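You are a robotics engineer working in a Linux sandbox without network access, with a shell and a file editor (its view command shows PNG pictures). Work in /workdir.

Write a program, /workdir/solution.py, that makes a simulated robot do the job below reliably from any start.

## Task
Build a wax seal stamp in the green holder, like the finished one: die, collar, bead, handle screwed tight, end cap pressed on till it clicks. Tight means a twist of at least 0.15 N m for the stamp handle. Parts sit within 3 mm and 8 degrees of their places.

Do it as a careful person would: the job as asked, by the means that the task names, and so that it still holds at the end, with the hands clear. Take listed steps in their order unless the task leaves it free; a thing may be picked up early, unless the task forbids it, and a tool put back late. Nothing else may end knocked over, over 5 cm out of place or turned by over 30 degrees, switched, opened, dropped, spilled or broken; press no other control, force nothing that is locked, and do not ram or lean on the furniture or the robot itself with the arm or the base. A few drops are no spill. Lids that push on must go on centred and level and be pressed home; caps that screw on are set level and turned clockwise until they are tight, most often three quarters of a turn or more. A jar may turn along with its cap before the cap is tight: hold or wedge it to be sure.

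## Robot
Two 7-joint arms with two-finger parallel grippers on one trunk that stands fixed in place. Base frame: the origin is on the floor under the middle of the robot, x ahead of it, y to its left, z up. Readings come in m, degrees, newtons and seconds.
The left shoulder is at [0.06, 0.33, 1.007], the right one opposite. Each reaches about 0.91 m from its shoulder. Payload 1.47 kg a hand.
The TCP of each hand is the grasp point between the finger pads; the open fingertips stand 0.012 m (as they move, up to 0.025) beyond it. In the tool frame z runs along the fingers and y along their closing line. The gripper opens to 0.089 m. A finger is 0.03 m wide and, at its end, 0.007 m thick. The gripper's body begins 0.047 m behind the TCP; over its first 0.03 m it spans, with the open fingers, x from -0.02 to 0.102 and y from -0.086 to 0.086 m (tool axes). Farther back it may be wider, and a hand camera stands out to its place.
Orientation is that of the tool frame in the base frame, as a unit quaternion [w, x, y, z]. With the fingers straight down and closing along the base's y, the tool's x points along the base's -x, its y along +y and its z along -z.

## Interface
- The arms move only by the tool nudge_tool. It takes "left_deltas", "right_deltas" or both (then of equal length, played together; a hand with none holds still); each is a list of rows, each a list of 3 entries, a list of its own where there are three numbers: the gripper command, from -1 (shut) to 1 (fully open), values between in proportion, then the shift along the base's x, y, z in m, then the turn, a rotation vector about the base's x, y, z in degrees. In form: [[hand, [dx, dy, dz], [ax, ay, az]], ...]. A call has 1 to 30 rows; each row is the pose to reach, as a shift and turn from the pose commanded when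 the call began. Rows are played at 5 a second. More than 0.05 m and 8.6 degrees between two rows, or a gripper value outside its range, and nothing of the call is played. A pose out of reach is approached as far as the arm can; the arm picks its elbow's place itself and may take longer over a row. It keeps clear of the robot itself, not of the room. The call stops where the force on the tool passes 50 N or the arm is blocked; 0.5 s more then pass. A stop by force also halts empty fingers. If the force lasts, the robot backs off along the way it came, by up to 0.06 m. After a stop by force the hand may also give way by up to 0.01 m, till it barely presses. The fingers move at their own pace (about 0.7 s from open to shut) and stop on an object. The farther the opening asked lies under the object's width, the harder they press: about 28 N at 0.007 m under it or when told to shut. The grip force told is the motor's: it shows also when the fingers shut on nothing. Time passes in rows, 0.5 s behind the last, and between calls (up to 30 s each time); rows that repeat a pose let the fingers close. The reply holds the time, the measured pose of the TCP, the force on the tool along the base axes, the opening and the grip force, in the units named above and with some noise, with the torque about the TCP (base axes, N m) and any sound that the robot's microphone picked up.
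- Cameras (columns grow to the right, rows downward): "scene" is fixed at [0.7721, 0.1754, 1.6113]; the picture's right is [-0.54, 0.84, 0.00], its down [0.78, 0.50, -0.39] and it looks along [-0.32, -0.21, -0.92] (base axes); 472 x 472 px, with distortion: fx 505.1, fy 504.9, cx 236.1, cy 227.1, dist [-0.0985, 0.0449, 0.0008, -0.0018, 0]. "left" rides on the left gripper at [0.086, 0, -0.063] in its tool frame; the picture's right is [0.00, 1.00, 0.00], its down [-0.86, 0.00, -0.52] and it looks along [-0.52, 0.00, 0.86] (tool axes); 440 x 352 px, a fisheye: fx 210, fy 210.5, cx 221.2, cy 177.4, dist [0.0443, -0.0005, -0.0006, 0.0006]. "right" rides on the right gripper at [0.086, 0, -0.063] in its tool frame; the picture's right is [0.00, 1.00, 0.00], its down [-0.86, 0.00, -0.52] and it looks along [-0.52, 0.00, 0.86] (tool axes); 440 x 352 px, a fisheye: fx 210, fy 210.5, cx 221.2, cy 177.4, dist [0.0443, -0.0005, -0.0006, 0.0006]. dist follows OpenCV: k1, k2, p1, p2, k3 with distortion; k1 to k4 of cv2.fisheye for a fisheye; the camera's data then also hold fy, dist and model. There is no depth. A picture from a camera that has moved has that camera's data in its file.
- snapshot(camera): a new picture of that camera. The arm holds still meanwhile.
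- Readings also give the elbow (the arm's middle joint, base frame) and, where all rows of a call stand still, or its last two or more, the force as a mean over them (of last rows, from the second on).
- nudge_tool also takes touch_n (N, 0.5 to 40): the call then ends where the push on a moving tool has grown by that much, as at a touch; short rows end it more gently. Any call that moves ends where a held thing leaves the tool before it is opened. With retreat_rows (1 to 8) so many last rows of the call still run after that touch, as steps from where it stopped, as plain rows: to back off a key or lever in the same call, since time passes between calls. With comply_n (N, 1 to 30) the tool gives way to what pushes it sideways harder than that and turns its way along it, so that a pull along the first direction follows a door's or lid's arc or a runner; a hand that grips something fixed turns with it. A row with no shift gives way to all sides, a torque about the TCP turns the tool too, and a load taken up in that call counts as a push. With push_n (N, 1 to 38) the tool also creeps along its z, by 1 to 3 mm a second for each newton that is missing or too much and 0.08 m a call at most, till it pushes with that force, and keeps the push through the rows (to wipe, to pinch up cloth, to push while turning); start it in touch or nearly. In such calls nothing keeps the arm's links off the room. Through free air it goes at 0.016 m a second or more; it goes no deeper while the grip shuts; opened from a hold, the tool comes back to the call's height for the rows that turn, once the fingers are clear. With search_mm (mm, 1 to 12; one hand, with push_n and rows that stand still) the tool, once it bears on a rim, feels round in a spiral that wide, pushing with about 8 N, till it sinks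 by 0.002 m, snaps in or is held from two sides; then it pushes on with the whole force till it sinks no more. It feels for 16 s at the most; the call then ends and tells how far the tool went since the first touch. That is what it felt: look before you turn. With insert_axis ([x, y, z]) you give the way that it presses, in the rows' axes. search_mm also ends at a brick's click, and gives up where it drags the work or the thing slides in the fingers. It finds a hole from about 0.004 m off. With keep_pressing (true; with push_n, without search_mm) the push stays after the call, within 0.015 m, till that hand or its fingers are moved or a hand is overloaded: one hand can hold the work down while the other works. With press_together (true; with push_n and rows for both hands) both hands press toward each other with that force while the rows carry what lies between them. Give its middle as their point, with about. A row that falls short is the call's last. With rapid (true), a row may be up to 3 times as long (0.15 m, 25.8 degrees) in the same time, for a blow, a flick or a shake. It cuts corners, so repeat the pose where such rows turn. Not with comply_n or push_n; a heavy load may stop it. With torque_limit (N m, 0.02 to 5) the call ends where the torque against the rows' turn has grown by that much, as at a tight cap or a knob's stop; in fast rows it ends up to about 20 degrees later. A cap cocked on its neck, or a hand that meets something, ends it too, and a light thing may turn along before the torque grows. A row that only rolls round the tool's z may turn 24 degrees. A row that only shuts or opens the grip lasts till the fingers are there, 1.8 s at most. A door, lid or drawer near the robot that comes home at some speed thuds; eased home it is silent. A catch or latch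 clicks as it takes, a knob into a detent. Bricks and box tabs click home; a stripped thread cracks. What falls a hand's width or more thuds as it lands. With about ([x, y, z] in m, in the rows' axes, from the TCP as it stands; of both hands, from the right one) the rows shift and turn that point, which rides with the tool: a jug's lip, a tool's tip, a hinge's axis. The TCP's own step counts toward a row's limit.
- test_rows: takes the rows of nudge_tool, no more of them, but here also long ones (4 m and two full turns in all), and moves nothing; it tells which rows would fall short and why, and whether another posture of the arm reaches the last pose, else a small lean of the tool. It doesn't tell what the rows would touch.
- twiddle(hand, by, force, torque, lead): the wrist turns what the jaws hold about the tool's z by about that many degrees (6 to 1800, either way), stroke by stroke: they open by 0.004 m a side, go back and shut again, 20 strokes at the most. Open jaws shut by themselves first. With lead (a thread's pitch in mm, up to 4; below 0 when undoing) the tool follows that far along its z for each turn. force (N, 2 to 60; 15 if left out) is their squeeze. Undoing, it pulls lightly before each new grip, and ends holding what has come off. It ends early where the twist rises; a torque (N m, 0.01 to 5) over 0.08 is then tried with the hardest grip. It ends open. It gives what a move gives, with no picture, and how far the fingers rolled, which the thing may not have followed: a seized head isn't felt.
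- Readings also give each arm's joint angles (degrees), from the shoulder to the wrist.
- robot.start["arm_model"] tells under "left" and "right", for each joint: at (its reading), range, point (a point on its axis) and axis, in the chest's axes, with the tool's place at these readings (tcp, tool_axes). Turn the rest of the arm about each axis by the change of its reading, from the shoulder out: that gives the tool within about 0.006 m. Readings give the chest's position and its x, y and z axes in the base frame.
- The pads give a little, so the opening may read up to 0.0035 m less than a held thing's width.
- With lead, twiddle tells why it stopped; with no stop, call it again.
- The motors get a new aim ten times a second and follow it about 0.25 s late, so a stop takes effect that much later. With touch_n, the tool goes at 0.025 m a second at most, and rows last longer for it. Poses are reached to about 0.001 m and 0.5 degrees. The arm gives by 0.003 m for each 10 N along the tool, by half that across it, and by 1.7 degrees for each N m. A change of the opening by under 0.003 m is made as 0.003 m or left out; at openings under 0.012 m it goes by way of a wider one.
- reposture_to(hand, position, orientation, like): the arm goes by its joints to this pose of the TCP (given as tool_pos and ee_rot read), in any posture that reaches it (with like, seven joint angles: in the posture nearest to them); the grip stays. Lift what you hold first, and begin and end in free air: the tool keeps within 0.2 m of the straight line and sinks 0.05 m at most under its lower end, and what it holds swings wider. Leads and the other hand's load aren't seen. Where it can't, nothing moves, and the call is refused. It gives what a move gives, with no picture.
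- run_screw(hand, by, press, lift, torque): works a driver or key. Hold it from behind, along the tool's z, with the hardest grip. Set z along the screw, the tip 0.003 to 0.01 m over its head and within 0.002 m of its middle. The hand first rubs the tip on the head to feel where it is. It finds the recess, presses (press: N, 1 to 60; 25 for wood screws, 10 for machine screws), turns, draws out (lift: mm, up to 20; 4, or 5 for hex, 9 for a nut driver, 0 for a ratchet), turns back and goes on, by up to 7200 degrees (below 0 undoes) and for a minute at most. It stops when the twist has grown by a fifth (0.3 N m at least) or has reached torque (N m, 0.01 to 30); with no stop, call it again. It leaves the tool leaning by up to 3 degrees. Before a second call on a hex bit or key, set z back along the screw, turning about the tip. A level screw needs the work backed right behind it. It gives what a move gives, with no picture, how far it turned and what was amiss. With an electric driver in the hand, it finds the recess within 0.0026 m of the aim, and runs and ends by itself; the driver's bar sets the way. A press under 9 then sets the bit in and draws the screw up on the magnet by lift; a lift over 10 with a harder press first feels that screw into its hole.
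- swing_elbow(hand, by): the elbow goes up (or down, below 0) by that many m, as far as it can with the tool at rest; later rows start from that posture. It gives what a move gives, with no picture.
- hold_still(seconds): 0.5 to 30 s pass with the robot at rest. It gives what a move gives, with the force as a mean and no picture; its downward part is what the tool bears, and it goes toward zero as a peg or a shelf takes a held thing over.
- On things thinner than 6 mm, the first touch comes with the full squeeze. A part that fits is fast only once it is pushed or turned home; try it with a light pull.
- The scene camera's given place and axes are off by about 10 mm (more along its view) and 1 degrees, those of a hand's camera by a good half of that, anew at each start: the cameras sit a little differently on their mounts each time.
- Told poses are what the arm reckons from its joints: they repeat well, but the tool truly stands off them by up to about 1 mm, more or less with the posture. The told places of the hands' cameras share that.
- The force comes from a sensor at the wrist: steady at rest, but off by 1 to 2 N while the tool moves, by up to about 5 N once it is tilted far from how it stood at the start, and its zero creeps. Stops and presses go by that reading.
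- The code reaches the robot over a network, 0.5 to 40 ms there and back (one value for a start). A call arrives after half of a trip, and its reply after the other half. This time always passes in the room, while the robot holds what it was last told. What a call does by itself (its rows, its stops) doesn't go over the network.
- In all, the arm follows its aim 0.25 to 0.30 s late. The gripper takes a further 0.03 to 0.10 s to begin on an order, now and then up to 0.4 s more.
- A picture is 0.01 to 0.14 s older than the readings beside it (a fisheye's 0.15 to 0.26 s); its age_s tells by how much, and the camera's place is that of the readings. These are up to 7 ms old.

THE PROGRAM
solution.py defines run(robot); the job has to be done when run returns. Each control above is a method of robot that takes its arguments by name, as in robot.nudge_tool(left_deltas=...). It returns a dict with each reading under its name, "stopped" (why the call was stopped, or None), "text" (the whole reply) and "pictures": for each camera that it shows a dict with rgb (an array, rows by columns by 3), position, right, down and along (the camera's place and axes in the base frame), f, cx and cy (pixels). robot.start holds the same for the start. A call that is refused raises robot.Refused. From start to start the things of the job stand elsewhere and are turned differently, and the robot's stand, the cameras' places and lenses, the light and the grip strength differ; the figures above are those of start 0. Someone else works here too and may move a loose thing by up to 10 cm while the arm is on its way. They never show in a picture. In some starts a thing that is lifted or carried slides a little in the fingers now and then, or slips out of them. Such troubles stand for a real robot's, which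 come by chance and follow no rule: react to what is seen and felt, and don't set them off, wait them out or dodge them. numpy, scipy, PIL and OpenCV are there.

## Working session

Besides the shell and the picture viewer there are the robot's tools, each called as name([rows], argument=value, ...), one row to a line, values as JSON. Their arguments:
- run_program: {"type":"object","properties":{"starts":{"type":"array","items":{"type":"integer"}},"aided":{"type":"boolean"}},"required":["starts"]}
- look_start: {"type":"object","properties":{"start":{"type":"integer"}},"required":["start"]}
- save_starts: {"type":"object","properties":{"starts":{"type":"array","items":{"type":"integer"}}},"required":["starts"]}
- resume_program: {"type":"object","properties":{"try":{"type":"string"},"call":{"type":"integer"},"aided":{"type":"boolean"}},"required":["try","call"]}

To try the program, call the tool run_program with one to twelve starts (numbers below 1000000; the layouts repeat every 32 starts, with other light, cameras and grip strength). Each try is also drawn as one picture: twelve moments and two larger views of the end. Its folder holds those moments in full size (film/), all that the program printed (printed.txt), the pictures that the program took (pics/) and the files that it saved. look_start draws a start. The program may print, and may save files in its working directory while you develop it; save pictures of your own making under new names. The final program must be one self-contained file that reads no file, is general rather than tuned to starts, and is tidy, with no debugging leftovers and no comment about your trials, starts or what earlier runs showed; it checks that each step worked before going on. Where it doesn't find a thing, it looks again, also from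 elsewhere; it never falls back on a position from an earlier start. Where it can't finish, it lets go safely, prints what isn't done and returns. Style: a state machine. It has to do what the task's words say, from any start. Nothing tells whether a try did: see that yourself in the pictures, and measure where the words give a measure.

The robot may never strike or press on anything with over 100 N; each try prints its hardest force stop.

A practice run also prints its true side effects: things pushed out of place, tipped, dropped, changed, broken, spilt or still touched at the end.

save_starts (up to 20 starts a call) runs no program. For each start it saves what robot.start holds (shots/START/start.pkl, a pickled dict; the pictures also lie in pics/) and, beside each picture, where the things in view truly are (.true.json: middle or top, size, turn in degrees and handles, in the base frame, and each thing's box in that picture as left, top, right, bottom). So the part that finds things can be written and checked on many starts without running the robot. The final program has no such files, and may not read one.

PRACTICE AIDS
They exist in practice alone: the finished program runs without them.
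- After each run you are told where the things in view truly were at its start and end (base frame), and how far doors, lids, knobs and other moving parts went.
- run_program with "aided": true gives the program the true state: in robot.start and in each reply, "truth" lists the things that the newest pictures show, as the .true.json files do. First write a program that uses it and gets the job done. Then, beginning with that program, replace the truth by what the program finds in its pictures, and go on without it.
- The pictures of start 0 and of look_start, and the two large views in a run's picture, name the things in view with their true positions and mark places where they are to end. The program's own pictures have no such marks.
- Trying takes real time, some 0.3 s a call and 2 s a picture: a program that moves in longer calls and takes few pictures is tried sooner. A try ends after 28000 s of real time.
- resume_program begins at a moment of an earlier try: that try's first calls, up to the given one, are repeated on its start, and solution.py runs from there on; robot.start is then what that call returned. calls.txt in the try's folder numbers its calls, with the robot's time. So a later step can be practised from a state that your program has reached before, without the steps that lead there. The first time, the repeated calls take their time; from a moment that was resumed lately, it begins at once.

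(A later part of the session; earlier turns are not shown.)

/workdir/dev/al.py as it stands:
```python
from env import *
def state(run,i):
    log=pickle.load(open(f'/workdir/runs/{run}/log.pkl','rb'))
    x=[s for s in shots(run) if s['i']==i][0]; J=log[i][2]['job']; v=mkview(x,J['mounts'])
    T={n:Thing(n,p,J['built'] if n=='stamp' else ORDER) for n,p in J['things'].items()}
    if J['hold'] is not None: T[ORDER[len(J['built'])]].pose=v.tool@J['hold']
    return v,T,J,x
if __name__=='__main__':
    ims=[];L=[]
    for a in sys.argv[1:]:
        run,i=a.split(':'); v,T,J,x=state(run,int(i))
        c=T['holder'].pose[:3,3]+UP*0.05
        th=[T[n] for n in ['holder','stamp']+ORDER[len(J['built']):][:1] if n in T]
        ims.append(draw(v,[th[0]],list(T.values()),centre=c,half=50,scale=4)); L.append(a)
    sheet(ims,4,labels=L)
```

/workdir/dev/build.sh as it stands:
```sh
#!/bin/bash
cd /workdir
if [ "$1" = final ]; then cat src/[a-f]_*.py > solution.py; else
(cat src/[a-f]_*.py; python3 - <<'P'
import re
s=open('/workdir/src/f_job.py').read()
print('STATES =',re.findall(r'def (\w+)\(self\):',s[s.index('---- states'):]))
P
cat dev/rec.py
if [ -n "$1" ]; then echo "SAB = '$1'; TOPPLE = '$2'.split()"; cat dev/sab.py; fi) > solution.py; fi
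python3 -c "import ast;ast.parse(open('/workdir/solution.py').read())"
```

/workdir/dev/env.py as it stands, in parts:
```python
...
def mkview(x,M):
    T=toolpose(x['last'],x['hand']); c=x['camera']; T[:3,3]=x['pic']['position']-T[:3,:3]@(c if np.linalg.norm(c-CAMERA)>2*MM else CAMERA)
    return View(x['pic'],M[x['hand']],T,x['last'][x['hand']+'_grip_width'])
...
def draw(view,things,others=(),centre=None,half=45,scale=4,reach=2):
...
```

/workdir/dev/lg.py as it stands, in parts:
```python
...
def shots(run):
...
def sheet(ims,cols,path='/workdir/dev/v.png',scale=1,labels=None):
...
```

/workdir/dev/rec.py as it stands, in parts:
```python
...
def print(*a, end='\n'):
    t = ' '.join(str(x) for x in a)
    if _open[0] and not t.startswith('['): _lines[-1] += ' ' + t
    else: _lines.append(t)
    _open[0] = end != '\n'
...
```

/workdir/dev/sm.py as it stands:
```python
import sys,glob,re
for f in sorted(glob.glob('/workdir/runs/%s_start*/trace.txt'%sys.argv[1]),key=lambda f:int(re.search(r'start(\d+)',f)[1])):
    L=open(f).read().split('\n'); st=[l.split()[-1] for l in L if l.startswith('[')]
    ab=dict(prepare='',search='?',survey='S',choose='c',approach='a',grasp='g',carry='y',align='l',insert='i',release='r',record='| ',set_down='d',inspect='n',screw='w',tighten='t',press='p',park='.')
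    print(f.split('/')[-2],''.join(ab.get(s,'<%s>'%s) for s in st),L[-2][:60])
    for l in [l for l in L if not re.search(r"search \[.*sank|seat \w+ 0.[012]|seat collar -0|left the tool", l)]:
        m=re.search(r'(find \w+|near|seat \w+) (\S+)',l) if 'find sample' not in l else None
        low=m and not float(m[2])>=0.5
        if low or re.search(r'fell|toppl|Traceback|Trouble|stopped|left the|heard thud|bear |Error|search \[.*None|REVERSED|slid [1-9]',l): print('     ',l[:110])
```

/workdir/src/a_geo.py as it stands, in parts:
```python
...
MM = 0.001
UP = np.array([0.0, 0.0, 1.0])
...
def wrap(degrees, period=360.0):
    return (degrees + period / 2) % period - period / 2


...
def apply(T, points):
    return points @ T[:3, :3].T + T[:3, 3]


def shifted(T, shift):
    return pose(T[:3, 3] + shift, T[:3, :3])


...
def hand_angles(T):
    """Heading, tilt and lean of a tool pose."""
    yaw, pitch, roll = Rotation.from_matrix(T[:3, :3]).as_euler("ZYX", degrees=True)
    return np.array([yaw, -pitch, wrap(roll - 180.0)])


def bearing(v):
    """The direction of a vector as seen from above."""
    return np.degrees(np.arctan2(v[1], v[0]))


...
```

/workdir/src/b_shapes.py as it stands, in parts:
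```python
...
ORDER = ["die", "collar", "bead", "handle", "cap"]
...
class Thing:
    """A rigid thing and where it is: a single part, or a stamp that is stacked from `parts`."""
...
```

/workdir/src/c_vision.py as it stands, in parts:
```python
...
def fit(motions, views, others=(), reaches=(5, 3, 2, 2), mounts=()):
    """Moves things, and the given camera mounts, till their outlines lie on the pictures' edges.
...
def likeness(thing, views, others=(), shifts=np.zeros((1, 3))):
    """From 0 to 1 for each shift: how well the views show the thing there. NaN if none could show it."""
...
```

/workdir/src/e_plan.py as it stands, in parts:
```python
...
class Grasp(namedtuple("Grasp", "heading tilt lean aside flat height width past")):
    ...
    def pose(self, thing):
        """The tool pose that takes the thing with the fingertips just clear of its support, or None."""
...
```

View /workdir/dev/v.png

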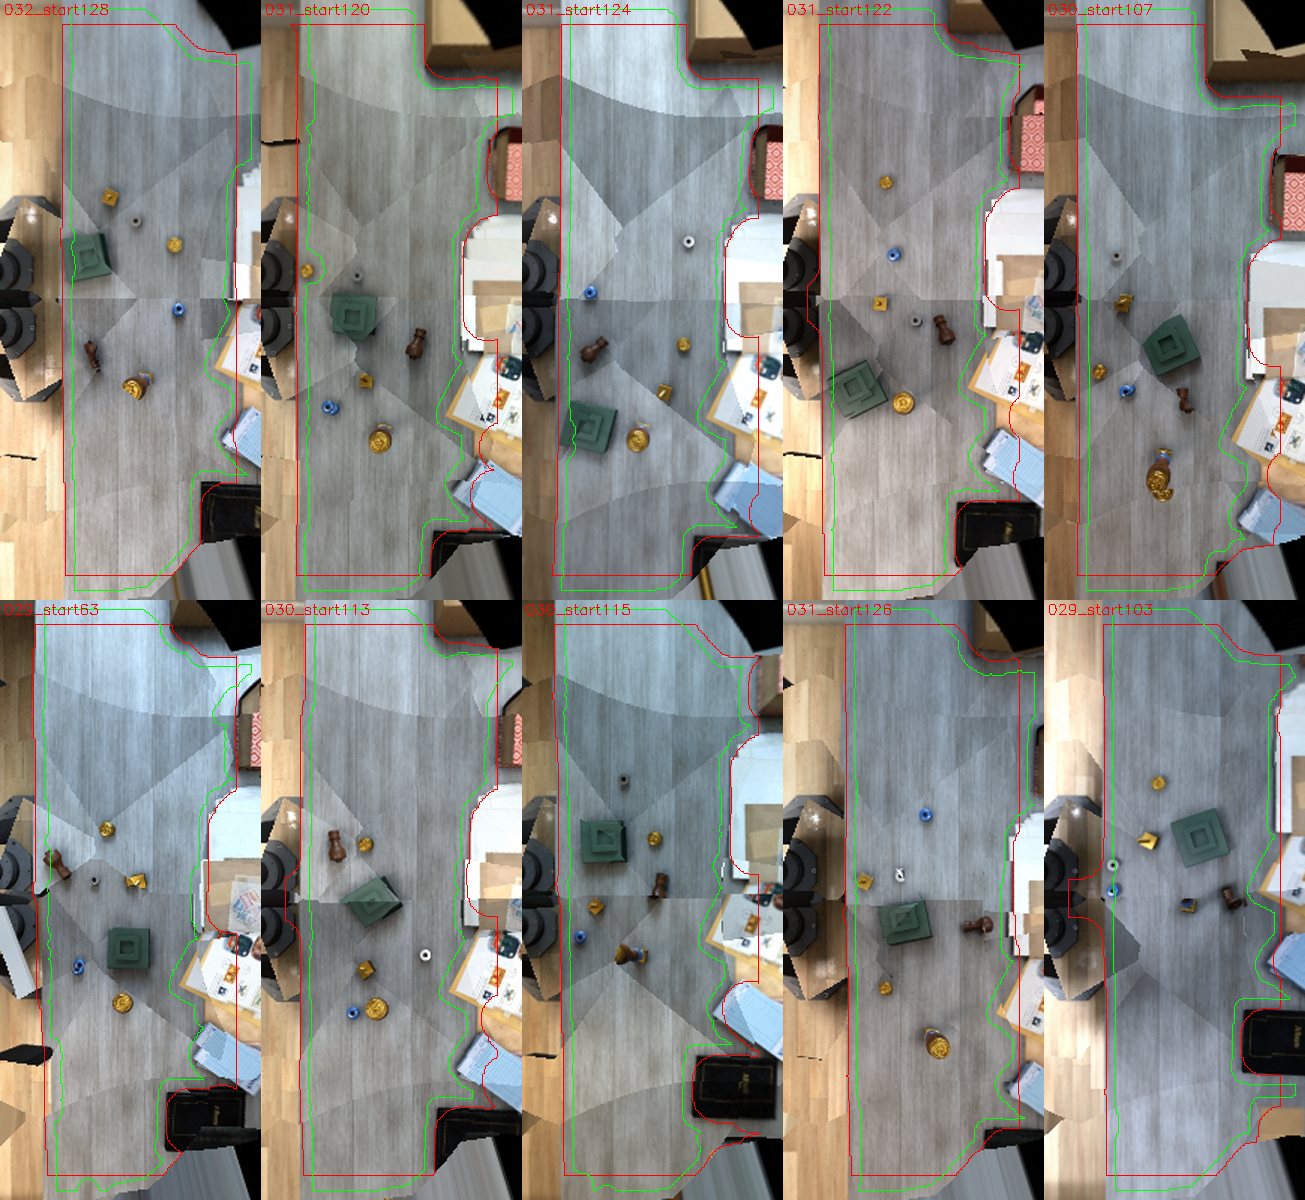

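```bash
cd /workdir && dev/build.sh
```

```text
(no output)
```

run_program(starts=[128,130,131,160,161,162,163,164,165,166,167,168], aided=true)

```text
start 128: the program ran to its end; ended at 553 s after 170 calls; force stops 0; side effects: none; picture: runs/033_start128/film.png
truly, at the start (base frame, m): die holder middle [0.574, 0.085, 0.773], turned 12.0 degrees; square bee die middle [0.618, 0.201, 0.784], turned 67.0 degrees; stamp collar middle [0.669, 0.158, 0.766], turned 174.0 degrees; porcelain bead middle [0.755, -0.029, 0.766], turned 69.0 degrees; stamp handle middle [0.584, -0.114, 0.775], turned -77.0 degrees; brass end cap middle [0.74, 0.114, 0.766], turned -140.0 degrees; finished seal stamp middle [0.69, -0.165, 0.811], turned -100.0 degrees
truly, at the end (base frame, m): die holder middle [0.574, 0.085, 0.773], turned 11.0 degrees; square bee die middle [0.575, 0.085, 0.806], turned 11.0 degrees; porcelain bead middle [0.575, 0.085, 0.813], turned 84.0 degrees; stamp handle middle [0.575, 0.085, 0.849], turned -36.0 degrees; brass end cap middle [0.575, 0.085, 0.878], turned -148.0 degrees; finished seal stamp middle [0.69, -0.165, 0.811], turned -100.0 degrees
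truly, parts that move: top check of the blue pad turns from 0 (shut) to 170 (open) degrees: -0 at the start, -0 to -0 on the way, -0 at the end; top check of the purple pad turns from 0 (shut) to 170 (open) degrees: -0 at the start, -0 to -0 on the way, -0 at the end; black album cover turns from 0 (shut) to 178 (open) degrees: -0 at the start, -0 to -0 on the way, -0 at the end
The stamp is built.

start 130: the program ran to its end; ended at 455 s after 130 calls; force stops 0; side effects: none; picture: runs/033_start130/film.png
truly, at the start (base frame, m): die holder middle [0.64, 0.057, 0.773], turned 113.0 degrees; square bee die middle [0.631, 0.191, 0.784], turned 125.0 degrees; stamp collar middle [0.746, 0.203, 0.766], turned -93.0 degrees; porcelain bead middle [0.706, 0.254, 0.766], turned -84.0 degrees; stamp handle middle [0.639, -0.18, 0.775], turned 116.0 degrees; brass end cap middle [0.753, -0.008, 0.766], turned 20.0 degrees; finished seal stamp middle [0.69, -0.115, 0.811], turned -100.0 degrees
truly, at the end (base frame, m): die holder middle [0.64, 0.057, 0.773], turned 111.0 degrees; square bee die middle [0.64, 0.058, 0.806], turned 112.0 degrees; stamp collar middle [0.64, 0.058, 0.801], turned -108.0 degrees; porcelain bead middle [0.64, 0.058, 0.813], turned -101.0 degrees; stamp handle middle [0.64, 0.058, 0.849], turned -143.0 degrees; brass end cap middle [0.64, 0.058, 0.878], turned 28.0 degrees
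truly, parts that move: black album cover turns from 0 (shut) to 178 (open) degrees: -0 at the start, -0 to -0 on the way, -0 at the end; top check of the blue pad turns from 0 (shut) to 170 (open) degrees: -0 at the start, -0 to -0 on the way, -0 at the end; top check of the purple pad turns from 0 (shut) to 170 (open) degrees: -0 at the start, -0 to -0 on the way, -0 at the end
The stamp is built.

start 131: the program ran to its end; ended at 464 s after 139 calls; force stops 0; side effects: none; picture: runs/033_start131/film.png
truly, at the start (base frame, m): die holder middle [0.665, 0.036, 0.773], turned 173.0 degrees; square bee die middle [0.657, 0.26, 0.784], turned -177.0 degrees; stamp collar middle [0.712, 0.241, 0.766], turned -174.0 degrees; porcelain bead middle [0.78, 0.027, 0.766], turned 76.0 degrees; stamp handle middle [0.563, 0.186, 0.775], turned -140.0 degrees; brass end cap middle [0.635, 0.157, 0.766], turned 34.0 degrees; finished seal stamp middle [0.69, -0.115, 0.811], turned -100.0 degrees
truly, at the end (base frame, m): die holder middle [0.665, 0.036, 0.773], turned 173.0 degrees; square bee die middle [0.665, 0.036, 0.806], turned 174.0 degrees; stamp collar middle [0.666, 0.036, 0.801], turned -180.0 degrees; porcelain bead middle [0.666, 0.036, 0.813], turned 79.0 degrees; stamp handle middle [0.665, 0.036, 0.849], turned 129.0 degrees; brass end cap middle [0.665, 0.036, 0.878], turned 29.0 degrees
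truly, parts that move: black album cover turns from 0 (shut) to 178 (open) degrees: -0 at the start, -0 to -0 on the way, -0 at the end; top check of the blue pad turns from 0 (shut) to 170 (open) degrees: -0 at the start, -0 to -0 on the way, -0 at the end; top check of the purple pad turns from 0 (shut) to 170 (open) degrees: -0 at the start, -0 to -0 on the way, -0 at the end
The stamp is built.

start 160: the program ran to its end; ended at 478 s after 138 calls; force stops 0; side effects: none; picture: runs/033_start160/film.png
truly, at the start (base frame, m): die holder middle [0.574, 0.085, 0.773], turned 12.0 degrees; square bee die middle [0.618, 0.201, 0.784], turned 67.0 degrees; stamp collar middle [0.669, 0.158, 0.766], turned 174.0 degrees; porcelain bead middle [0.755, -0.029, 0.766], turned 69.0 degrees; stamp handle middle [0.584, -0.114, 0.775], turned -77.0 degrees; brass end cap middle [0.74, 0.114, 0.766], turned -140.0 degrees; finished seal stamp middle [0.69, -0.165, 0.811], turned -100.0 degrees
truly, at the end (base frame, m): die holder middle [0.574, 0.085, 0.773], turned 12.0 degrees; square bee die middle [0.575, 0.085, 0.806], turned 13.0 degrees; stamp collar middle [0.575, 0.085, 0.801], turned 166.0 degrees; porcelain bead middle [0.575, 0.085, 0.813], turned 86.0 degrees; stamp handle middle [0.575, 0.085, 0.849], turned -137.0 degrees; brass end cap middle [0.575, 0.085, 0.878], turned -148.0 degrees; finished seal stamp middle [0.69, -0.165, 0.811], turned -100.0 degrees
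truly, parts that move: top check of the blue pad turns from 0 (shut) to 170 (open) degrees: -0 at the start, -0 to -0 on the way, -0 at the end; top check of the purple pad turns from 0 (shut) to 170 (open) degrees: -0 at the start, -0 to -0 on the way, -0 at the end; black album cover turns from 0 (shut) to 178 (open) degrees: -0 at the start, -0 to -0 on the way, -0 at the end
The stamp is built.

start 161: the program ran to its end; ended at 532 s after 165 calls; force stops 0; side effects: none; picture: runs/033_start161/film.png
truly, at the start (base frame, m): die holder middle [0.691, -0.096, 0.773], turned 67.0 degrees; square bee die middle [0.69, -0.186, 0.784], turned -4.0 degrees; stamp collar middle [0.735, 0.062, 0.766], turned 43.0 degrees; porcelain bead middle [0.61, 0.177, 0.766], turned 165.0 degrees; stamp handle middle [0.621, -0.249, 0.775], turned 140.0 degrees; brass end cap middle [0.678, 0.033, 0.766], turned -95.0 degrees; finished seal stamp middle [0.69, -0.265, 0.811], turned -100.0 degrees
truly, at the end (base frame, m): die holder middle [0.691, -0.096, 0.773], turned 66.0 degrees; square bee die middle [0.691, -0.096, 0.806], turned -23.0 degrees; stamp collar middle [0.691, -0.097, 0.801], turned 32.0 degrees; porcelain bead middle [0.691, -0.096, 0.813], turned 155.0 degrees; stamp handle middle [0.691, -0.096, 0.849], turned -166.0 degrees; brass end cap middle [0.691, -0.096, 0.878], turned -134.0 degrees; finished seal stamp middle [0.69, -0.265, 0.811], turned -100.0 degrees
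truly, parts that move: red diamond book cover turns from 0 (shut) to 178 (open) degrees: -0 at the start, -0 to -0 on the way, -0 at the end; top check of the blue pad turns from 0 (shut) to 170 (open) degrees: -0 at the start, -0 to -0 on the way, -0 at the end; top check of the purple pad turns from 0 (shut) to 170 (open) degrees: -0 at the start, -0 to -0 on the way, -0 at the end
The stamp is built.

start 162: the program ran to its end; ended at 507 s after 160 calls; force stops 0; side effects: none; picture: runs/033_start162/film.png
truly, at the start (base frame, m): die holder middle [0.64, 0.057, 0.773], turned 113.0 degrees; square bee die middle [0.631, 0.191, 0.784], turned 125.0 degrees; stamp collar middle [0.746, 0.203, 0.766], turned -93.0 degrees; porcelain bead middle [0.706, 0.254, 0.766], turned -84.0 degrees; stamp handle middle [0.639, -0.18, 0.775], turned 116.0 degrees; brass end cap middle [0.753, -0.008, 0.766], turned 20.0 degrees; finished seal stamp middle [0.69, -0.115, 0.811], turned -100.0 degrees
truly, at the end (base frame, m): die holder middle [0.64, 0.057, 0.773], turned 113.0 degrees; square bee die middle [0.64, 0.057, 0.806], turned 113.0 degrees; stamp collar middle [0.641, 0.057, 0.801], turned -107.0 degrees; porcelain bead middle [0.64, 0.057, 0.813], turned -101.0 degrees; stamp handle middle [0.64, 0.057, 0.849], turned -63.0 degrees; brass end cap middle [0.64, 0.057, 0.878], turned 28.0 degrees
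truly, parts that move: black album cover turns from 0 (shut) to 178 (open) degrees: -0 at the start, -0 to -0 on the way, -0 at the end; top check of the blue pad turns from 0 (shut) to 170 (open) degrees: -0 at the start, -0 to -0 on the way, -0 at the end; top check of the purple pad turns from 0 (shut) to 170 (open) degrees: -0 at the start, -0 to -0 on the way, -0 at the end
The stamp is built.

start 163: the program ran to its end; ended at 458 s after 141 calls; force stops 0; side effects: none; picture: runs/033_start163/film.png
truly, at the start (base frame, m): die holder middle [0.665, 0.036, 0.773], turned 173.0 degrees; square bee die middle [0.657, 0.26, 0.784], turned -177.0 degrees; stamp collar middle [0.712, 0.241, 0.766], turned -174.0 degrees; porcelain bead middle [0.78, 0.027, 0.766], turned 76.0 degrees; stamp handle middle [0.563, 0.186, 0.775], turned -140.0 degrees; brass end cap middle [0.635, 0.157, 0.766], turned 34.0 degrees; finished seal stamp middle [0.69, -0.115, 0.811], turned -100.0 degrees
truly, at the end (base frame, m): die holder middle [0.665, 0.036, 0.773], turned 173.0 degrees; square bee die middle [0.666, 0.036, 0.806], turned 173.0 degrees; stamp collar middle [0.666, 0.036, 0.801], turned 176.0 degrees; porcelain bead middle [0.666, 0.035, 0.813], turned 74.0 degrees; stamp handle middle [0.666, 0.036, 0.849], turned 128.0 degrees; brass end cap middle [0.666, 0.036, 0.878], turned 29.0 degrees
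truly, parts that move: black album cover turns from 0 (shut) to 178 (open) degrees: -0 at the start, -0 to -0 on the way, -0 at the end; top check of the blue pad turns from 0 (shut) to 170 (open) degrees: -0 at the start, -0 to -0 on the way, -0 at the end; top check of the purple pad turns from 0 (shut) to 170 (open) degrees: -0 at the start, -0 to -0 on the way, -0 at the end
The stamp is built.

start 164: the program ran to its end; ended at 623 s after 194 calls; force stops 0; side effects: none; picture: runs/033_start164/film.png
truly, at the start (base frame, m): die holder middle [0.66, 0.046, 0.773], turned -136.0 degrees; square bee die middle [0.715, -0.108, 0.784], turned -168.0 degrees; stamp collar middle [0.575, -0.287, 0.766], turned -165.0 degrees; porcelain bead middle [0.641, -0.087, 0.766], turned -102.0 degrees; stamp handle middle [0.545, -0.067, 0.775], turned 136.0 degrees; brass end cap middle [0.634, -0.159, 0.766], turned 105.0 degrees; finished seal stamp middle [0.64, -0.315, 0.811], turned -100.0 degrees
truly, at the end (base frame, m): die holder middle [0.66, 0.046, 0.773], turned -136.0 degrees; square bee die middle [0.661, 0.046, 0.806], turned -135.0 degrees; stamp collar middle [0.661, 0.046, 0.801], turned -45.0 degrees; porcelain bead middle [0.661, 0.046, 0.813], turned -105.0 degrees; stamp handle middle [0.661, 0.046, 0.849], turned -178.0 degrees; brass end cap middle [0.661, 0.046, 0.878], turned 120.0 degrees; finished seal stamp middle [0.64, -0.315, 0.811], turned -100.0 degrees
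truly, parts that move: red diamond book cover turns from 0 (shut) to 178 (open) degrees: -0 at the start, -0 to -0 on the way, -0 at the end; top check of the blue pad turns from 0 (shut) to 170 (open) degrees: -0 at the start, -0 to -0 on the way, -0 at the end; top check of the purple pad turns from 0 (shut) to 170 (open) degrees: -0 at the start, -0 to -0 on the way, -0 at the end
The stamp is built.

start 165: the program ran to its end; ended at 467 s after 130 calls; force stops 0; side effects: none; picture: runs/033_start165/film.png
truly, at the start (base frame, m): die holder middle [0.668, -0.024, 0.773], turned 69.0 degrees; square bee die middle [0.647, 0.084, 0.784], turned -77.0 degrees; stamp collar middle [0.611, -0.14, 0.766], turned 47.0 degrees; porcelain bead middle [0.616, 0.153, 0.766], turned -175.0 degrees; stamp handle middle [0.68, -0.13, 0.775], turned -54.0 degrees; brass end cap middle [0.686, 0.134, 0.766], turned -66.0 degrees; finished seal stamp middle [0.69, -0.215, 0.811], turned -100.0 degrees
truly, at the end (base frame, m): die holder middle [0.668, -0.024, 0.773], turned 67.0 degrees; square bee die middle [0.668, -0.024, 0.806], turned -112.0 degrees; porcelain bead middle [0.669, -0.024, 0.813], turned 168.0 degrees; stamp handle middle [0.668, -0.024, 0.849], turned -138.0 degrees; brass end cap middle [0.668, -0.024, 0.878], turned -80.0 degrees; finished seal stamp middle [0.69, -0.215, 0.811], turned -100.0 degrees
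truly, parts that move: top check of the blue pad turns from 0 (shut) to 170 (open) degrees: -0 at the start, -0 to -0 on the way, -0 at the end; top check of the purple pad turns from 0 (shut) to 170 (open) degrees: -0 at the start, -0 to -0 on the way, -0 at the end
The stamp is built.

start 166: the program ran to its end; ended at 454 s after 132 calls; force stops 0; side effects: none; picture: runs/033_start166/film.png
truly, at the start (base frame, m): die holder middle [0.626, 0.067, 0.773], turned -92.0 degrees; square bee die middle [0.645, -0.047, 0.784], turned 155.0 degrees; stamp collar middle [0.706, 0.121, 0.766], turned 93.0 degrees; porcelain bead middle [0.745, -0.223, 0.766], turned -170.0 degrees; stamp handle middle [0.611, -0.2, 0.775], turned 169.0 degrees; brass end cap middle [0.723, -0.082, 0.766], turned -34.0 degrees; finished seal stamp middle [0.69, -0.315, 0.811], turned -100.0 degrees
truly, at the end (base frame, m): die holder middle [0.626, 0.067, 0.773], turned -92.0 degrees; square bee die middle [0.626, 0.068, 0.806], turned 178.0 degrees; stamp collar middle [0.626, 0.068, 0.801], turned 56.0 degrees; porcelain bead middle [0.626, 0.068, 0.813], turned -144.0 degrees; stamp handle middle [0.626, 0.068, 0.849], turned -170.0 degrees; brass end cap middle [0.626, 0.068, 0.878], turned -20.0 degrees; finished seal stamp middle [0.69, -0.315, 0.811], turned -100.0 degrees
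truly, parts that move: red diamond book cover turns from 0 (shut) to 178 (open) degrees: -0 at the start, -0 to -0 on the way, -0 at the end; top check of the blue pad turns from 0 (shut) to 170 (open) degrees: -0 at the start, -0 to -0 on the way, -0 at the end
The stamp is built.

start 167: the program ran to its end; ended at 476 s after 137 calls; force stops 0; side effects: none; picture: runs/033_start167/film.png
truly, at the start (base frame, m): die holder middle [0.715, 0.124, 0.773], turned -71.0 degrees; square bee die middle [0.619, 0.118, 0.784], turned 156.0 degrees; stamp collar middle [0.544, 0.068, 0.766], turned -30.0 degrees; porcelain bead middle [0.543, 0.015, 0.766], turned -117.0 degrees; stamp handle middle [0.771, 0.003, 0.775], turned 107.0 degrees; brass end cap middle [0.63, 0.234, 0.766], turned -129.0 degrees; finished seal stamp middle [0.69, -0.015, 0.811], turned -100.0 degrees
truly, at the end (base frame, m): die holder middle [0.715, 0.123, 0.773], turned -71.0 degrees; square bee die middle [0.715, 0.123, 0.806], turned -159.0 degrees; stamp collar middle [0.716, 0.123, 0.801], turned 28.0 degrees; porcelain bead middle [0.715, 0.123, 0.813], turned -99.0 degrees; stamp handle middle [0.715, 0.123, 0.849], turned 101.0 degrees; brass end cap middle [0.715, 0.123, 0.878], turned -136.0 degrees
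truly, parts that move: top check of the blue pad turns from 0 (shut) to 170 (open) degrees: -0 at the start, -0 to -0 on the way, -0 at the end; black album cover turns from 0 (shut) to 178 (open) degrees: -0 at the start, -0 to -0 on the way, -0 at the end; top check of the purple pad turns from 0 (shut) to 170 (open) degrees: -0 at the start, -0 to -0 on the way, -0 at the end
The stamp is built.

start 168: the program ran to its end; ended at 431 s after 123 calls; force stops 0; side effects: none; picture: runs/033_start168/film.png
truly, at the start (base frame, m): die holder middle [0.648, -0.08, 0.773], turned 76.0 degrees; square bee die middle [0.601, 0.033, 0.784], turned -2.0 degrees; stamp collar middle [0.573, -0.232, 0.766], turned 131.0 degrees; porcelain bead middle [0.692, 0.069, 0.766], turned -43.0 degrees; stamp handle middle [0.533, 0.031, 0.775], turned 4.0 degrees; brass end cap middle [0.622, 0.11, 0.766], turned -50.0 degrees; finished seal stamp middle [0.69, -0.165, 0.811], turned -100.0 degrees; black album cover middle [0.876, -0.431, 0.771], turned to -0.0 degrees (shut 0.0, open 178.0); black album middle [0.876, -0.434, 0.766], turned 88.0 degrees
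truly, at the end (base frame, m): die holder middle [0.647, -0.081, 0.773], turned 76.0 degrees; square bee die middle [0.648, -0.081, 0.806], turned -14.0 degrees; stamp collar middle [0.647, -0.08, 0.801], turned 127.0 degrees; porcelain bead middle [0.648, -0.081, 0.813], turned -54.0 degrees; stamp handle middle [0.648, -0.081, 0.849], turned 43.0 degrees; brass end cap middle [0.648, -0.081, 0.878], turned -64.0 degrees; finished seal stamp middle [0.69, -0.165, 0.811], turned -100.0 degrees
truly, parts that move: black album cover turns from 0 (shut) to 178 (open) degrees: -0 at the start, -0 to -0 on the way, -0 at the end; top check of the blue pad turns from 0 (shut) to 170 (open) degrees: -0 at the start, -0 to -0 on the way, -0 at the end; top check of the purple pad turns from 0 (shut) to 170 (open) degrees: -0 at the start, -0 to -0 on the way, -0 at the end
The stamp is built.
```

```bash
cd /workdir && python3 dev/sm.py 033 | grep -v "search rest\|near 0.0\|left the fing"
```

```text
033_start128 Scagylir| cagylir| cagylir| cagydnca?ncacagydncagyliwtr| cagylipr| . The stamp is built.
         find handle 0.36 *[ 0.557 -0.096  0.774]L
         near 0.23 [0. 0.] 
033_start130 Scagylir| cagylir| cagylir| cacagydncagyliwtr| cagylipr| . The stamp is built.
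         hold [0.   0.59] slid 2.3 0.3 [0.99]
033_start131 Scagylir| ca?ncagylir| cagylir| cagydncagyliwtr| cagylipr| . The stamp is built.
         near 0.24 [0. 0.] 
033_start160 Scagylir| cagylir| cagyllillir| cagydncagyliwtr| cagylipr| . The stamp is built.
033_start161 Scagylir| cagylir| cagylir| cagydncagydncagyliwtr| cagy?ncagylipr| . The stamp is built.
         seat cap -0.03
033_start162 Scagylir| cagylir| cagylir| cacacacacacacagydncagydncagyliwtr| cagylipr| . The stamp is built.
033_start163 Scagy?ncagylir| cagylir| cagylir| cagydncagyliwtr| cagylipr| . The stamp is built.
033_start164 Scagylir| cagylir?ncagydncagylir| cagylir| cacagydnca?ncagyliwtr| cagylipr| . The stamp is built.
         near 0.44 [3.7 2.2] 
033_start165 Scagylir| cagylir| cagylir| cagydncagyliwtr| cagylipr| . The stamp is built.
033_start166 Scagylir| cagyllir| cagylir| cagydncagyliwtr| cagylipr| . The stamp is built.
033_start167 Scagylir| cagylir| cagylir| cagydncagydncagyliwtr| cagylipr| . The stamp is built.
033_start168 Scagylir| cagylir| cagylir| cagydncagyliwtr| cagylipr| . The stamp is built.
```

```bash
cd /workdir && awk '/handle (left|right)/{p=1} p' runs/033_start162/trace.txt | grep -v "^\[" | head -26 | cut -c1-130; echo =====; awk '/^collar (left|right)/{p=1} p' runs/033_start164/trace.txt | head -22 | cut -c1-130; echo =====; awk '/^bead (left|right)/{p=1} p' runs/033_start160/trace.txt | head -32 | cut -c1-130
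```

```text
handle right stand [-64. -35.   0.] 0 False [27. 47.  0.] [ 0.59 -0.07]
   pic 72 true-believed [-1.8  0.2  0.7] tilt 82 yaw 116.0
   near 0.71 [-10.2  -2.4] 
handle right stand [-54. -35.   0.] 0 False [27. 47.  0.] [ 0.59 -0.07]
   pic 75 true-believed [4.1 0.1 0.7] tilt 82 yaw 116.0
   near 0.76 [-4.7 -4.3] 
handle right stand [-47. -35.   0.] 0 False [27. 47.  0.] [ 0.59 -0.07]
   pic 78 true-believed [5.8 1.9 0.7] tilt 82 yaw 116.0
   near 0.61 [9.7 7.6] 
handle right stand [-62. -35.   0.] 0 False [27. 47.  0.] [ 0.59 -0.07]
   pic 81 true-believed [ 2.6 -1.1  0.7] tilt 82 yaw 116.0
   near 0.75 [-4.9 -3.6] 
handle right stand [-54. -35.   0.] 0 False [27. 47.  0.] [ 0.59 -0.07]
   pic 84 true-believed [3.9 0.3 0.7] tilt 82 yaw 116.0
   near 0.72 [-5.2 -4.6] 
handle right stand [-46. -35.   0.] 0 False [27. 47.  0.] [ 0.59 -0.07]
   pic 87 true-believed [6.  2.3 0.7] tilt 82 yaw 116.0
   near 0.67 [-5.1 -5.8] 
handle right stand [-36. -35.  10.] 0 False [27. 47.  0.] [ 0.58 -0.07]
   pic 90 true-believed [7.9 4.5 0.7] tilt 82 yaw 116.0
   near 0.64 [-1.1 -0.1] 
   pic 99 true-believed [-19.3  -8.5  -8.3] tilt 81 yaw -172.0
   pic 101 true-believed [-19.3  -8.5  -8.3] tilt 81 yaw -172.0
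   pic 103 true-believed [-19.3  -8.5  -8.3] tilt 81 yaw -172.0
   find handle 0.91 *[ 0.579 -0.068  0.774]L 0.32 [ 0.585 -0.069  0.774]L
handle right stand [76. 40.  0.] 0 False [117. -42.   0.] [ 0.59 -0.05]
=====
collar right mount [19.  8.  0.] -3 False [32.  8.  0.] [0.66 0.05]
[38 110s] approach
   pic 40 true-believed [-2.4  4.5  0. ] tilt 0 yaw -165.0
   near 0.44 [3.7 2.2] 
[40 117s] grasp
[43 122s] carry
[45 130s] align
   pic 46 true-believed [-4.2 -3.3  0.1] tilt 0 yaw -154.0
   hold [0.79 0.08] slid 0.0 0.0 [0.43]
   holder [0.12 0.19] 1.00 stamp [ 0.07 -0.3 ] 0.78
[46 130s] insert
   feel rest 36.8 [-0.2, 0.4, 0.8]
   search rest -0.8 [-0.6, -0.1, 1.4]
[49 152s] release
   holder [-0.04 -0.3 ] 1.00 stamp [ 0.08 -0.09] 0.82
   seat collar -0.15
[52 156s] search
   holder [2.78 0.57] 1.00 stamp [0.48 0.15] 0.77
   seat collar -0.15
   find collar 0.74 *[0.629 0.002 0.77 ]L 0.63 [0.63  0.002 0.766]U
[60 175s] inspect
   pic 62 true-believed [-1.9 -0.9 -0.5] tilt 90 yaw -40.0
=====
bead right mount [24. 15.  0.] -6 False [39. 15.  0.] [0.57 0.09]
[56 151s] approach
   pic 58 true-believed [ 1.1 -1.8 -0.5] tilt 0 yaw 69.0
   near 0.99 [ 1.6 -2. ] 
[58 158s] grasp
[61 163s] carry
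[62 168s] align
   pic 63 true-believed [-2.5 -0.7  0.5] tilt 0 yaw 84.0
   hold [-2.86  0.36] slid 0.0 0.0 [0.95]
   holder [ 2.04 -0.56] 1.00 stamp [ 0.45 -0.3 ] 0.80
[64 169s] align
   pic 65 true-believed [0.4 1.  1.3] tilt 0 yaw 84.0
   hold [-0.11 -0.04] slid 0.0 0.0 [0.95]
   holder [-0.28  0.21] 1.00 stamp [ 0.79 -0.39] 0.80
[65 169s] insert
   feel rest 23.4 [-0.7, 0.0, 0.4]
   search rest 23.4 [-1.2, -2.2, 5.8]
[69 194s] align
   pic 70 true-believed [0.4 1.4 0.7] tilt 1 yaw 85.0
   hold [-0.04  0.07] slid 0.0 0.0 [0.94]
   holder [ 0.06 -0.55] 1.00 stamp [ 0.17 -0.02] 0.81
[71 196s] align
   pic 72 true-believed [-0.8  1.8  0.1] tilt 1 yaw 85.0
   hold [-0.15 -0.08] slid 0.0 0.0 [0.94]
   holder [0.15 0.42] 1.00 stamp [ 0.07 -0.15] 0.83
[72 196s] insert
   feel rest -0.9 [-1.2, -0.3, 1.6]
   feel rest -0.9 [-2.1, -1.4, 4.6]
[75 205s] release
   holder [-0.42 -0.32] 1.00 stamp [0.8  0.56] 0.51
   seat bead 0.84
[78 209s] record
```

```bash
cd /workdir/dev && python3 - <<'E'
from al import *
ims=[];L=[]
for run,i,n in [('033_start162',72,'handle'),('033_start162',75,'handle'),('033_start162',90,'handle'),('033_start164',40,'collar'),('033_start164',46,'collar')]:
    v,T,J,x=state(run,i)
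    ims.append(draw(v,[T[n]],list(T.values()),half=55,scale=3)); L.append(f'{run}:{i}')
    ims.append(cv2.resize(v.rgb,(330,264)));L.append('')
ims=ims[0::2]+ims[1::2];L=L[0::2]+L[1::2]
sheet(ims,5,labels=L)
E
head -10 ../runs/033_start164/trace.txt; head -10 ../runs/033_start162/trace.txt
```

```text
[0 0s] prepare
[2 6s] survey
   find holder 0.92 *[0.665 0.046 0.773]U
   find sample 0.68 *[ 0.638 -0.314  0.81 ]U
   find bead 0.95 *[ 0.641 -0.087  0.767]U 0.39 [ 0.642 -0.088  0.773]L
   find handle 0.87 *[ 0.545 -0.066  0.774]L 0.34 [0.904 0.156 0.774]L 0.28 [0.871 0.157 0.774]L
   find die 0.93 *[ 0.714 -0.108  0.784]U 0.34 [ 0.634 -0.158  0.784]U 0.31 [ 0.854 -0.308  0.769]L
   find cap 0.97 *[ 0.633 -0.159  0.765]U 0.36 [ 0.635 -0.158  0.773]L
   find collar 0.85 *[ 0.574 -0.286  0.766]U 0.65 [ 0.577 -0.288  0.77 ]L 0.47 [ 0.848 -0.289  0.77 ]L
[24 56s] choose
[0 0s] prepare
[2 7s] survey
   find holder 0.93 *[0.641 0.054 0.773]U
   find sample 0.60 *[ 0.69  -0.116  0.81 ]U
   find bead 0.88 *[0.707 0.254 0.767]U 0.51 [0.707 0.251 0.773]L
   find handle 0.81 *[ 0.639 -0.181  0.774]L 0.31 [ 0.637 -0.179  0.774]L
   find die 0.86 *[0.633 0.191 0.784]U 0.23 [0.634 0.208 0.772]L 0.22 [0.621 0.183 0.769]L
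   find cap 0.91 *[ 0.754 -0.008  0.765]U 0.44 [ 0.75  -0.008  0.773]L
   find collar 0.73 *[0.747 0.203 0.766]U 0.54 [0.745 0.2   0.77 ]L
[24 56s] choose
```

View /workdir/dev/v.png

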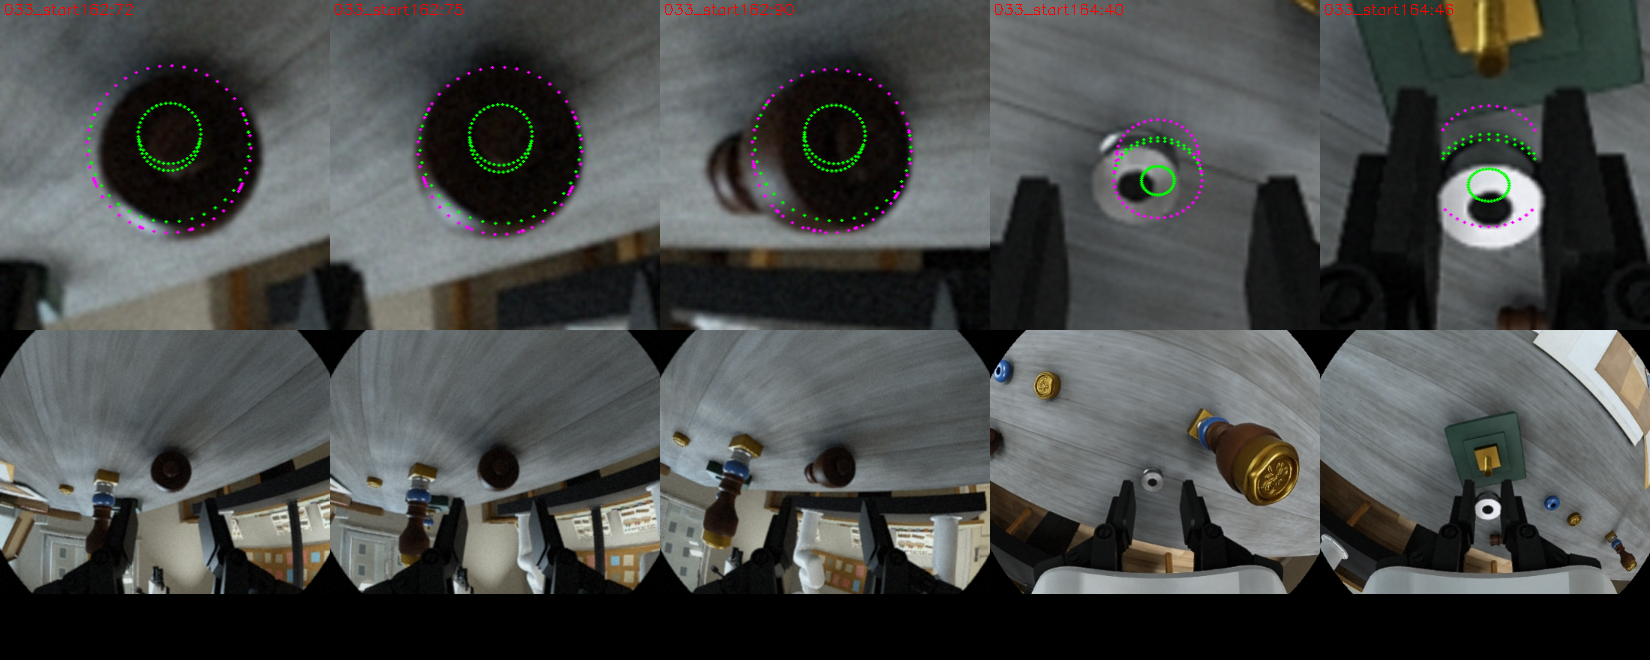

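```bash
cd /workdir/dev && cat > q4.py <<'E'
from env import *
import os,collections
from multiprocessing import Pool
def freedom(shift, yaw=0.0, rise=0.0): return np.diag([shift, shift, rise, 0, 0, np.radians(yaw)])
def grid(step,n): t=np.arange(-n,n+1)*step; return np.array([[x,y,0] for x in t for y in t])
def old(p,v,o): fit({p:freedom(0.01,20)},[v],o,(7,5,3,2,2))
def tight(p,v,o): fit({p:freedom(0.004,4)},[v],o,(7,5,3,2,2))
def tight2(p,v,o): fit({p:freedom(0.002,1.5)},[v],o,(7,5,3,2,2))
def srch(p,v,o):
    G=grid(0.7*MM,10); s=np.nan_to_num(likeness(p,[v],o,G)); p.pose=shifted(p.pose,G[s.argmax()]); fit({p:freedom(0.002,1.5 if p.lying else 20)},[v],o,(3,2,2))
VAR=[lambda p,v,o:None,old,tight,tight2,srch]
def one(run):
    log=pickle.load(open(f'/workdir/runs/{run}/log.pkl','rb')); out=[]
    for x in shots(run):
        J=log[x['i']][2].get('job')
        if not J or J['state']!='approach' or 'handled' not in J: continue
        n=J['handled']
        if n not in x['seen']: continue
        v=mkview(x,J['mounts']); T={m:Thing(m,p,J['built'] if m=='stamp' else ORDER) for m,p in J['things'].items()}; p=T[n]; P=p.pose.copy(); o=[t for t in T.values() if t is not p]; t=x['truth'][n]
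        def err():
            c=apply(p.pose,UP*{'die':.0245,'collar':.006,'bead':.0065,'handle':.029,'cap':.006}[n]); e=np.linalg.norm((c-t['centre'])[:2])/MM
            return e
        if err()>15: moved=True
        else: moved=False
        R=[]
        for f in VAR:
            p.pose=P.copy(); f(p,v,o); R.append((err(),wrap(bearing(p.pose[:3,2])-bearing(P[:3,2])) if p.lying else 0,np.nan_to_num(likeness(p,[v],o)[0])))
        out.append((run,x['i'],n+('L' if p.lying else '')+('neg' if p.lying and hand_angles(v.tool)[1]<0 else '')+('-moved' if moved else ''),np.array(R)))
    return out
if __name__=='__main__':
    runs=[os.path.basename(os.path.dirname(f)) for p in sys.argv[1:] for f in sorted(glob.glob(f'/workdir/runs/{p}*/log.pkl'))]
    with Pool(2) as P: A=[a for o in P.map(one,runs) for a in o]
    pickle.dump(A,open('q4.pkl','wb'))
    D=collections.defaultdict(list)
    for a in A: D[a[2]].append(a[3])
    for k in sorted(D):
        R=np.array(D[k]); print(k,len(R))
        if 'moved' in k: print('   like max',R[:,:,2].max(0)); continue
        print('   err mean',R[:,:,0].mean(0),'max',R[:,:,0].max(0),'turn rms',np.sqrt((R[:,:,1]**2).mean(0)),'\n   like p5',np.percentile(R[:,:,2],5,axis=0),'min',R[:,:,2].min(0))
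E
time python3 q4.py 021 022 023 024 025 026 029 030 031 033
```

```text
bead 83
   err mean [1.27 1.18 1.18 1.17 1.18] max [3.61 3.11 3.1  3.1  3.1 ] turn rms [0. 0. 0. 0. 0.] 
   like p5 [0.41 0.91 0.91 0.91 0.91] min [0.24 0.76 0.76 0.76 0.77]
bead-moved 2
   like max [0. 0. 0. 0. 0.]
beadL 1
   err mean [0.97 0.95 0.95 0.95 0.96] max [0.97 0.95 0.95 0.95 0.96] turn rms [0.   0.13 0.08 0.   0.  ] 
   like p5 [0.87 0.86 0.86 0.86 0.86] min [0.87 0.86 0.86 0.86 0.86]
cap 75
   err mean [1.08 1.07 1.07 1.05 1.07] max [2.05 2.8  2.8  2.73 2.79] turn rms [0. 0. 0. 0. 0.] 
   like p5 [0.42 0.81 0.81 0.81 0.81] min [0.23 0.48 0.48 0.48 0.48]
cap-moved 4
   like max [0. 0. 0. 0. 0.]
capL 5
   err mean [1.44 1.53 1.52 1.54 1.55] max [2.28 3.   2.98 2.95 2.99] turn rms [0.   2.64 1.85 0.53 0.52] 
   like p5 [0.69 0.7  0.7  0.7  0.7 ] min [0.66 0.68 0.68 0.67 0.68]
capLneg 1
   err mean [1.69 0.91 0.89 0.85 0.86] max [1.69 0.91 0.89 0.85 0.86] turn rms [0.   1.82 1.02 0.26 0.23] 
   like p5 [0.77 0.96 0.96 0.96 0.96] min [0.77 0.96 0.96 0.96 0.96]
collar 91
   err mean [1.29 1.3  1.3  1.29 1.18] max [7.47 6.95 6.94 6.97 3.14] turn rms [0. 0. 0. 0. 0.] 
   like p5 [0.21 0.62 0.62 0.62 0.62] min [0.16 0.24 0.24 0.24 0.45]
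collar-moved 4
   like max [0.4  0.47 0.47 0.47 0.48]
collarL 3
   err mean [6.66 5.91 5.76 5.89 6.11] max [9.66 8.34 8.   8.15 8.52] turn rms [0.   5.54 1.88 0.41 0.48] 
   like p5 [0.33 0.43 0.43 0.44 0.45] min [0.32 0.43 0.43 0.44 0.45]
collarL-moved 8
   like max [0.54 0.62 0.57 0.61 0.62]
die 88
   err mean [1.14 1.18 1.17 1.17 1.18] max [2.89 2.87 2.88 2.88 2.88] turn rms [0. 0. 0. 0. 0.] 
   like p5 [0.44 0.88 0.88 0.88 0.88] min [0.26 0.86 0.86 0.86 0.86]
die-moved 9
   like max [0.   0.   0.   0.   0.01]
dieL 6
   err mean [1.04 1.45 1.45 1.44 1.47] max [2.98 3.3  3.29 3.28 3.36] turn rms [0.   0.71 0.69 0.53 0.52] 
   like p5 [0.59 0.63 0.63 0.63 0.63] min [0.58 0.59 0.59 0.59 0.59]
handle 103
   err mean [1.25 1.3  1.29 1.28 1.29] max [2.94 3.52 3.51 3.42 3.48] turn rms [0. 0. 0. 0. 0.] 
   like p5 [0.37 0.74 0.74 0.75 0.74] min [0.21 0.58 0.58 0.58 0.58]
handle-moved 3
   like max [0.02 0.02 0.02 0.02 0.07]
handleL 56
   err mean [1.41 1.28 1.28 1.28 1.3 ] max [5.47 4.62 4.62 4.66 5.64] turn rms [0.   0.64 0.63 0.56 0.56] 
   like p5 [0.25 0.78 0.78 0.78 0.78] min [0.22 0.31 0.31 0.3  0.3 ]
handleLneg 63
   err mean [1.85 2.72 2.61 2.51 2.61] max [9.11 9.88 9.6  9.6  9.65] turn rms [0.   3.63 1.63 0.78 0.75] 
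   like p5 [0.22 0.57 0.57 0.57 0.57] min [0.04 0.23 0.22 0.23 0.22]
real	0m54.391s
user	1m35.491s
sys	0m1.468s
```

```bash
cd /workdir/dev && python3 - <<'E'
import pickle,numpy as np
np.set_printoptions(precision=2,suppress=True,linewidth=200)
A=pickle.load(open('q4.pkl','rb'))
for a in A:
    if a[2] in('handleLneg','handleL','collarL') and (a[3][4,0]>3.3 or a[3][4,2]<0.55): print(a[:3],a[3][:,0],a[3][:,2])
for a in A:
    if a[2] in('collar','collar-moved') and (a[3][4,2]<0.6 or a[3][1,2]<0.6): print(a[:3],a[3][:,0],a[3][:,2])
E
```

```text
('022_start34', 164, 'handleL') [0.9  3.61 3.61 3.6  3.62] [0.44 0.98 0.98 0.98 0.98]
('022_start36', 209, 'handleLneg') [0.89 3.79 3.67 3.35 3.83] [0.5  0.75 0.75 0.74 0.76]
('025_start47', 74, 'collarL') [9.66 8.34 8.   8.15 8.23] [0.41 0.5  0.45 0.44 0.45]
('025_start47', 77, 'collarL') [8.34 7.85 7.85 7.93 8.52] [0.47 0.43 0.43 0.44 0.55]
('026_start58', 69, 'handleLneg') [2.23 2.43 2.38 2.31 2.49] [0.04 0.42 0.43 0.43 0.42]
('029_start100', 69, 'handleLneg') [0.9  3.5  3.34 3.   3.32] [0.46 0.65 0.64 0.66 0.66]
('029_start916', 75, 'handleLneg') [0.89 3.39 3.37 3.25 3.31] [0.88 0.98 0.98 0.98 0.98]
('030_start109', 92, 'handleLneg') [0.85 3.46 3.29 2.85 3.4 ] [0.48 0.98 0.98 0.99 0.98]
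('031_start119', 113, 'handleL') [3.67 4.62 4.62 4.66 5.64] [0.24 0.31 0.31 0.3  0.3 ]
('033_start128', 93, 'handleLneg') [2.63 4.25 4.02 4.37 5.  ] [0.19 0.23 0.22 0.23 0.22]
('033_start128', 111, 'handleLneg') [1.21 3.84 3.8  3.57 3.68] [0.62 0.89 0.89 0.89 0.89]
('033_start128', 114, 'handleLneg') [3.84 4.12 4.09 4.08 4.04] [0.87 0.86 0.86 0.86 0.86]
('033_start162', 75, 'handleLneg') [4.15 6.09 4.42 4.42 4.37] [0.74 0.76 0.74 0.74 0.74]
('033_start162', 78, 'handleLneg') [6.09 2.81 6.96 6.68 6.76] [0.66 0.61 0.68 0.65 0.65]
('033_start162', 84, 'handleLneg') [3.96 6.47 4.33 4.47 4.5 ] [0.69 0.72 0.72 0.67 0.67]
('033_start162', 87, 'handleLneg') [6.47 9.11 6.81 6.82 6.94] [0.66 0.67 0.67 0.66 0.66]
('033_start162', 90, 'handleLneg') [9.11 9.88 9.6  9.6  9.65] [0.65 0.64 0.62 0.63 0.62]
('033_start164', 71, 'collarL') [1.98 1.55 1.43 1.6  1.58] [0.32 0.51 0.51 0.49 0.5 ]
('033_start164', 119, 'handleLneg') [1.72 3.85 3.67 3.16 3.84] [0.22 0.78 0.78 0.79 0.78]
('033_start164', 122, 'handleLneg') [3.85 3.87 3.87 3.85 3.87] [0.73 0.74 0.74 0.74 0.74]
('022_start36', 109, 'collar-moved') [88.67 88.06 88.13 88.42 95.1 ] [0.   0.03 0.03 0.03 0.04]
('024_start42', 37, 'collar') [0.48 0.78 0.78 0.79 0.72] [0.28 0.43 0.42 0.42 0.45]
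('026_start56', 40, 'collar-moved') [ 94.5  100.32  99.86  98.79  99.49] [0.   0.02 0.02 0.02 0.03]
('026_start63', 180, 'collar-moved') [340.75 342.1  342.1  342.06 342.09] [0.4  0.47 0.47 0.47 0.48]
('030_start109', 45, 'collar-moved') [93.95 89.61 89.73 90.08 97.62] [0.02 0.01 0.01 0.   0.08]
('031_start120', 40, 'collar') [0.23 0.96 0.96 0.94 0.96] [0.56 0.58 0.58 0.58 0.58]
('033_start131', 42, 'collar') [7.47 6.95 6.94 6.97 1.72] [0.24 0.24 0.24 0.24 0.8 ]
('033_start164', 40, 'collar') [5.12 6.55 6.53 6.45 1.  ] [0.16 0.44 0.44 0.44 0.89]
```

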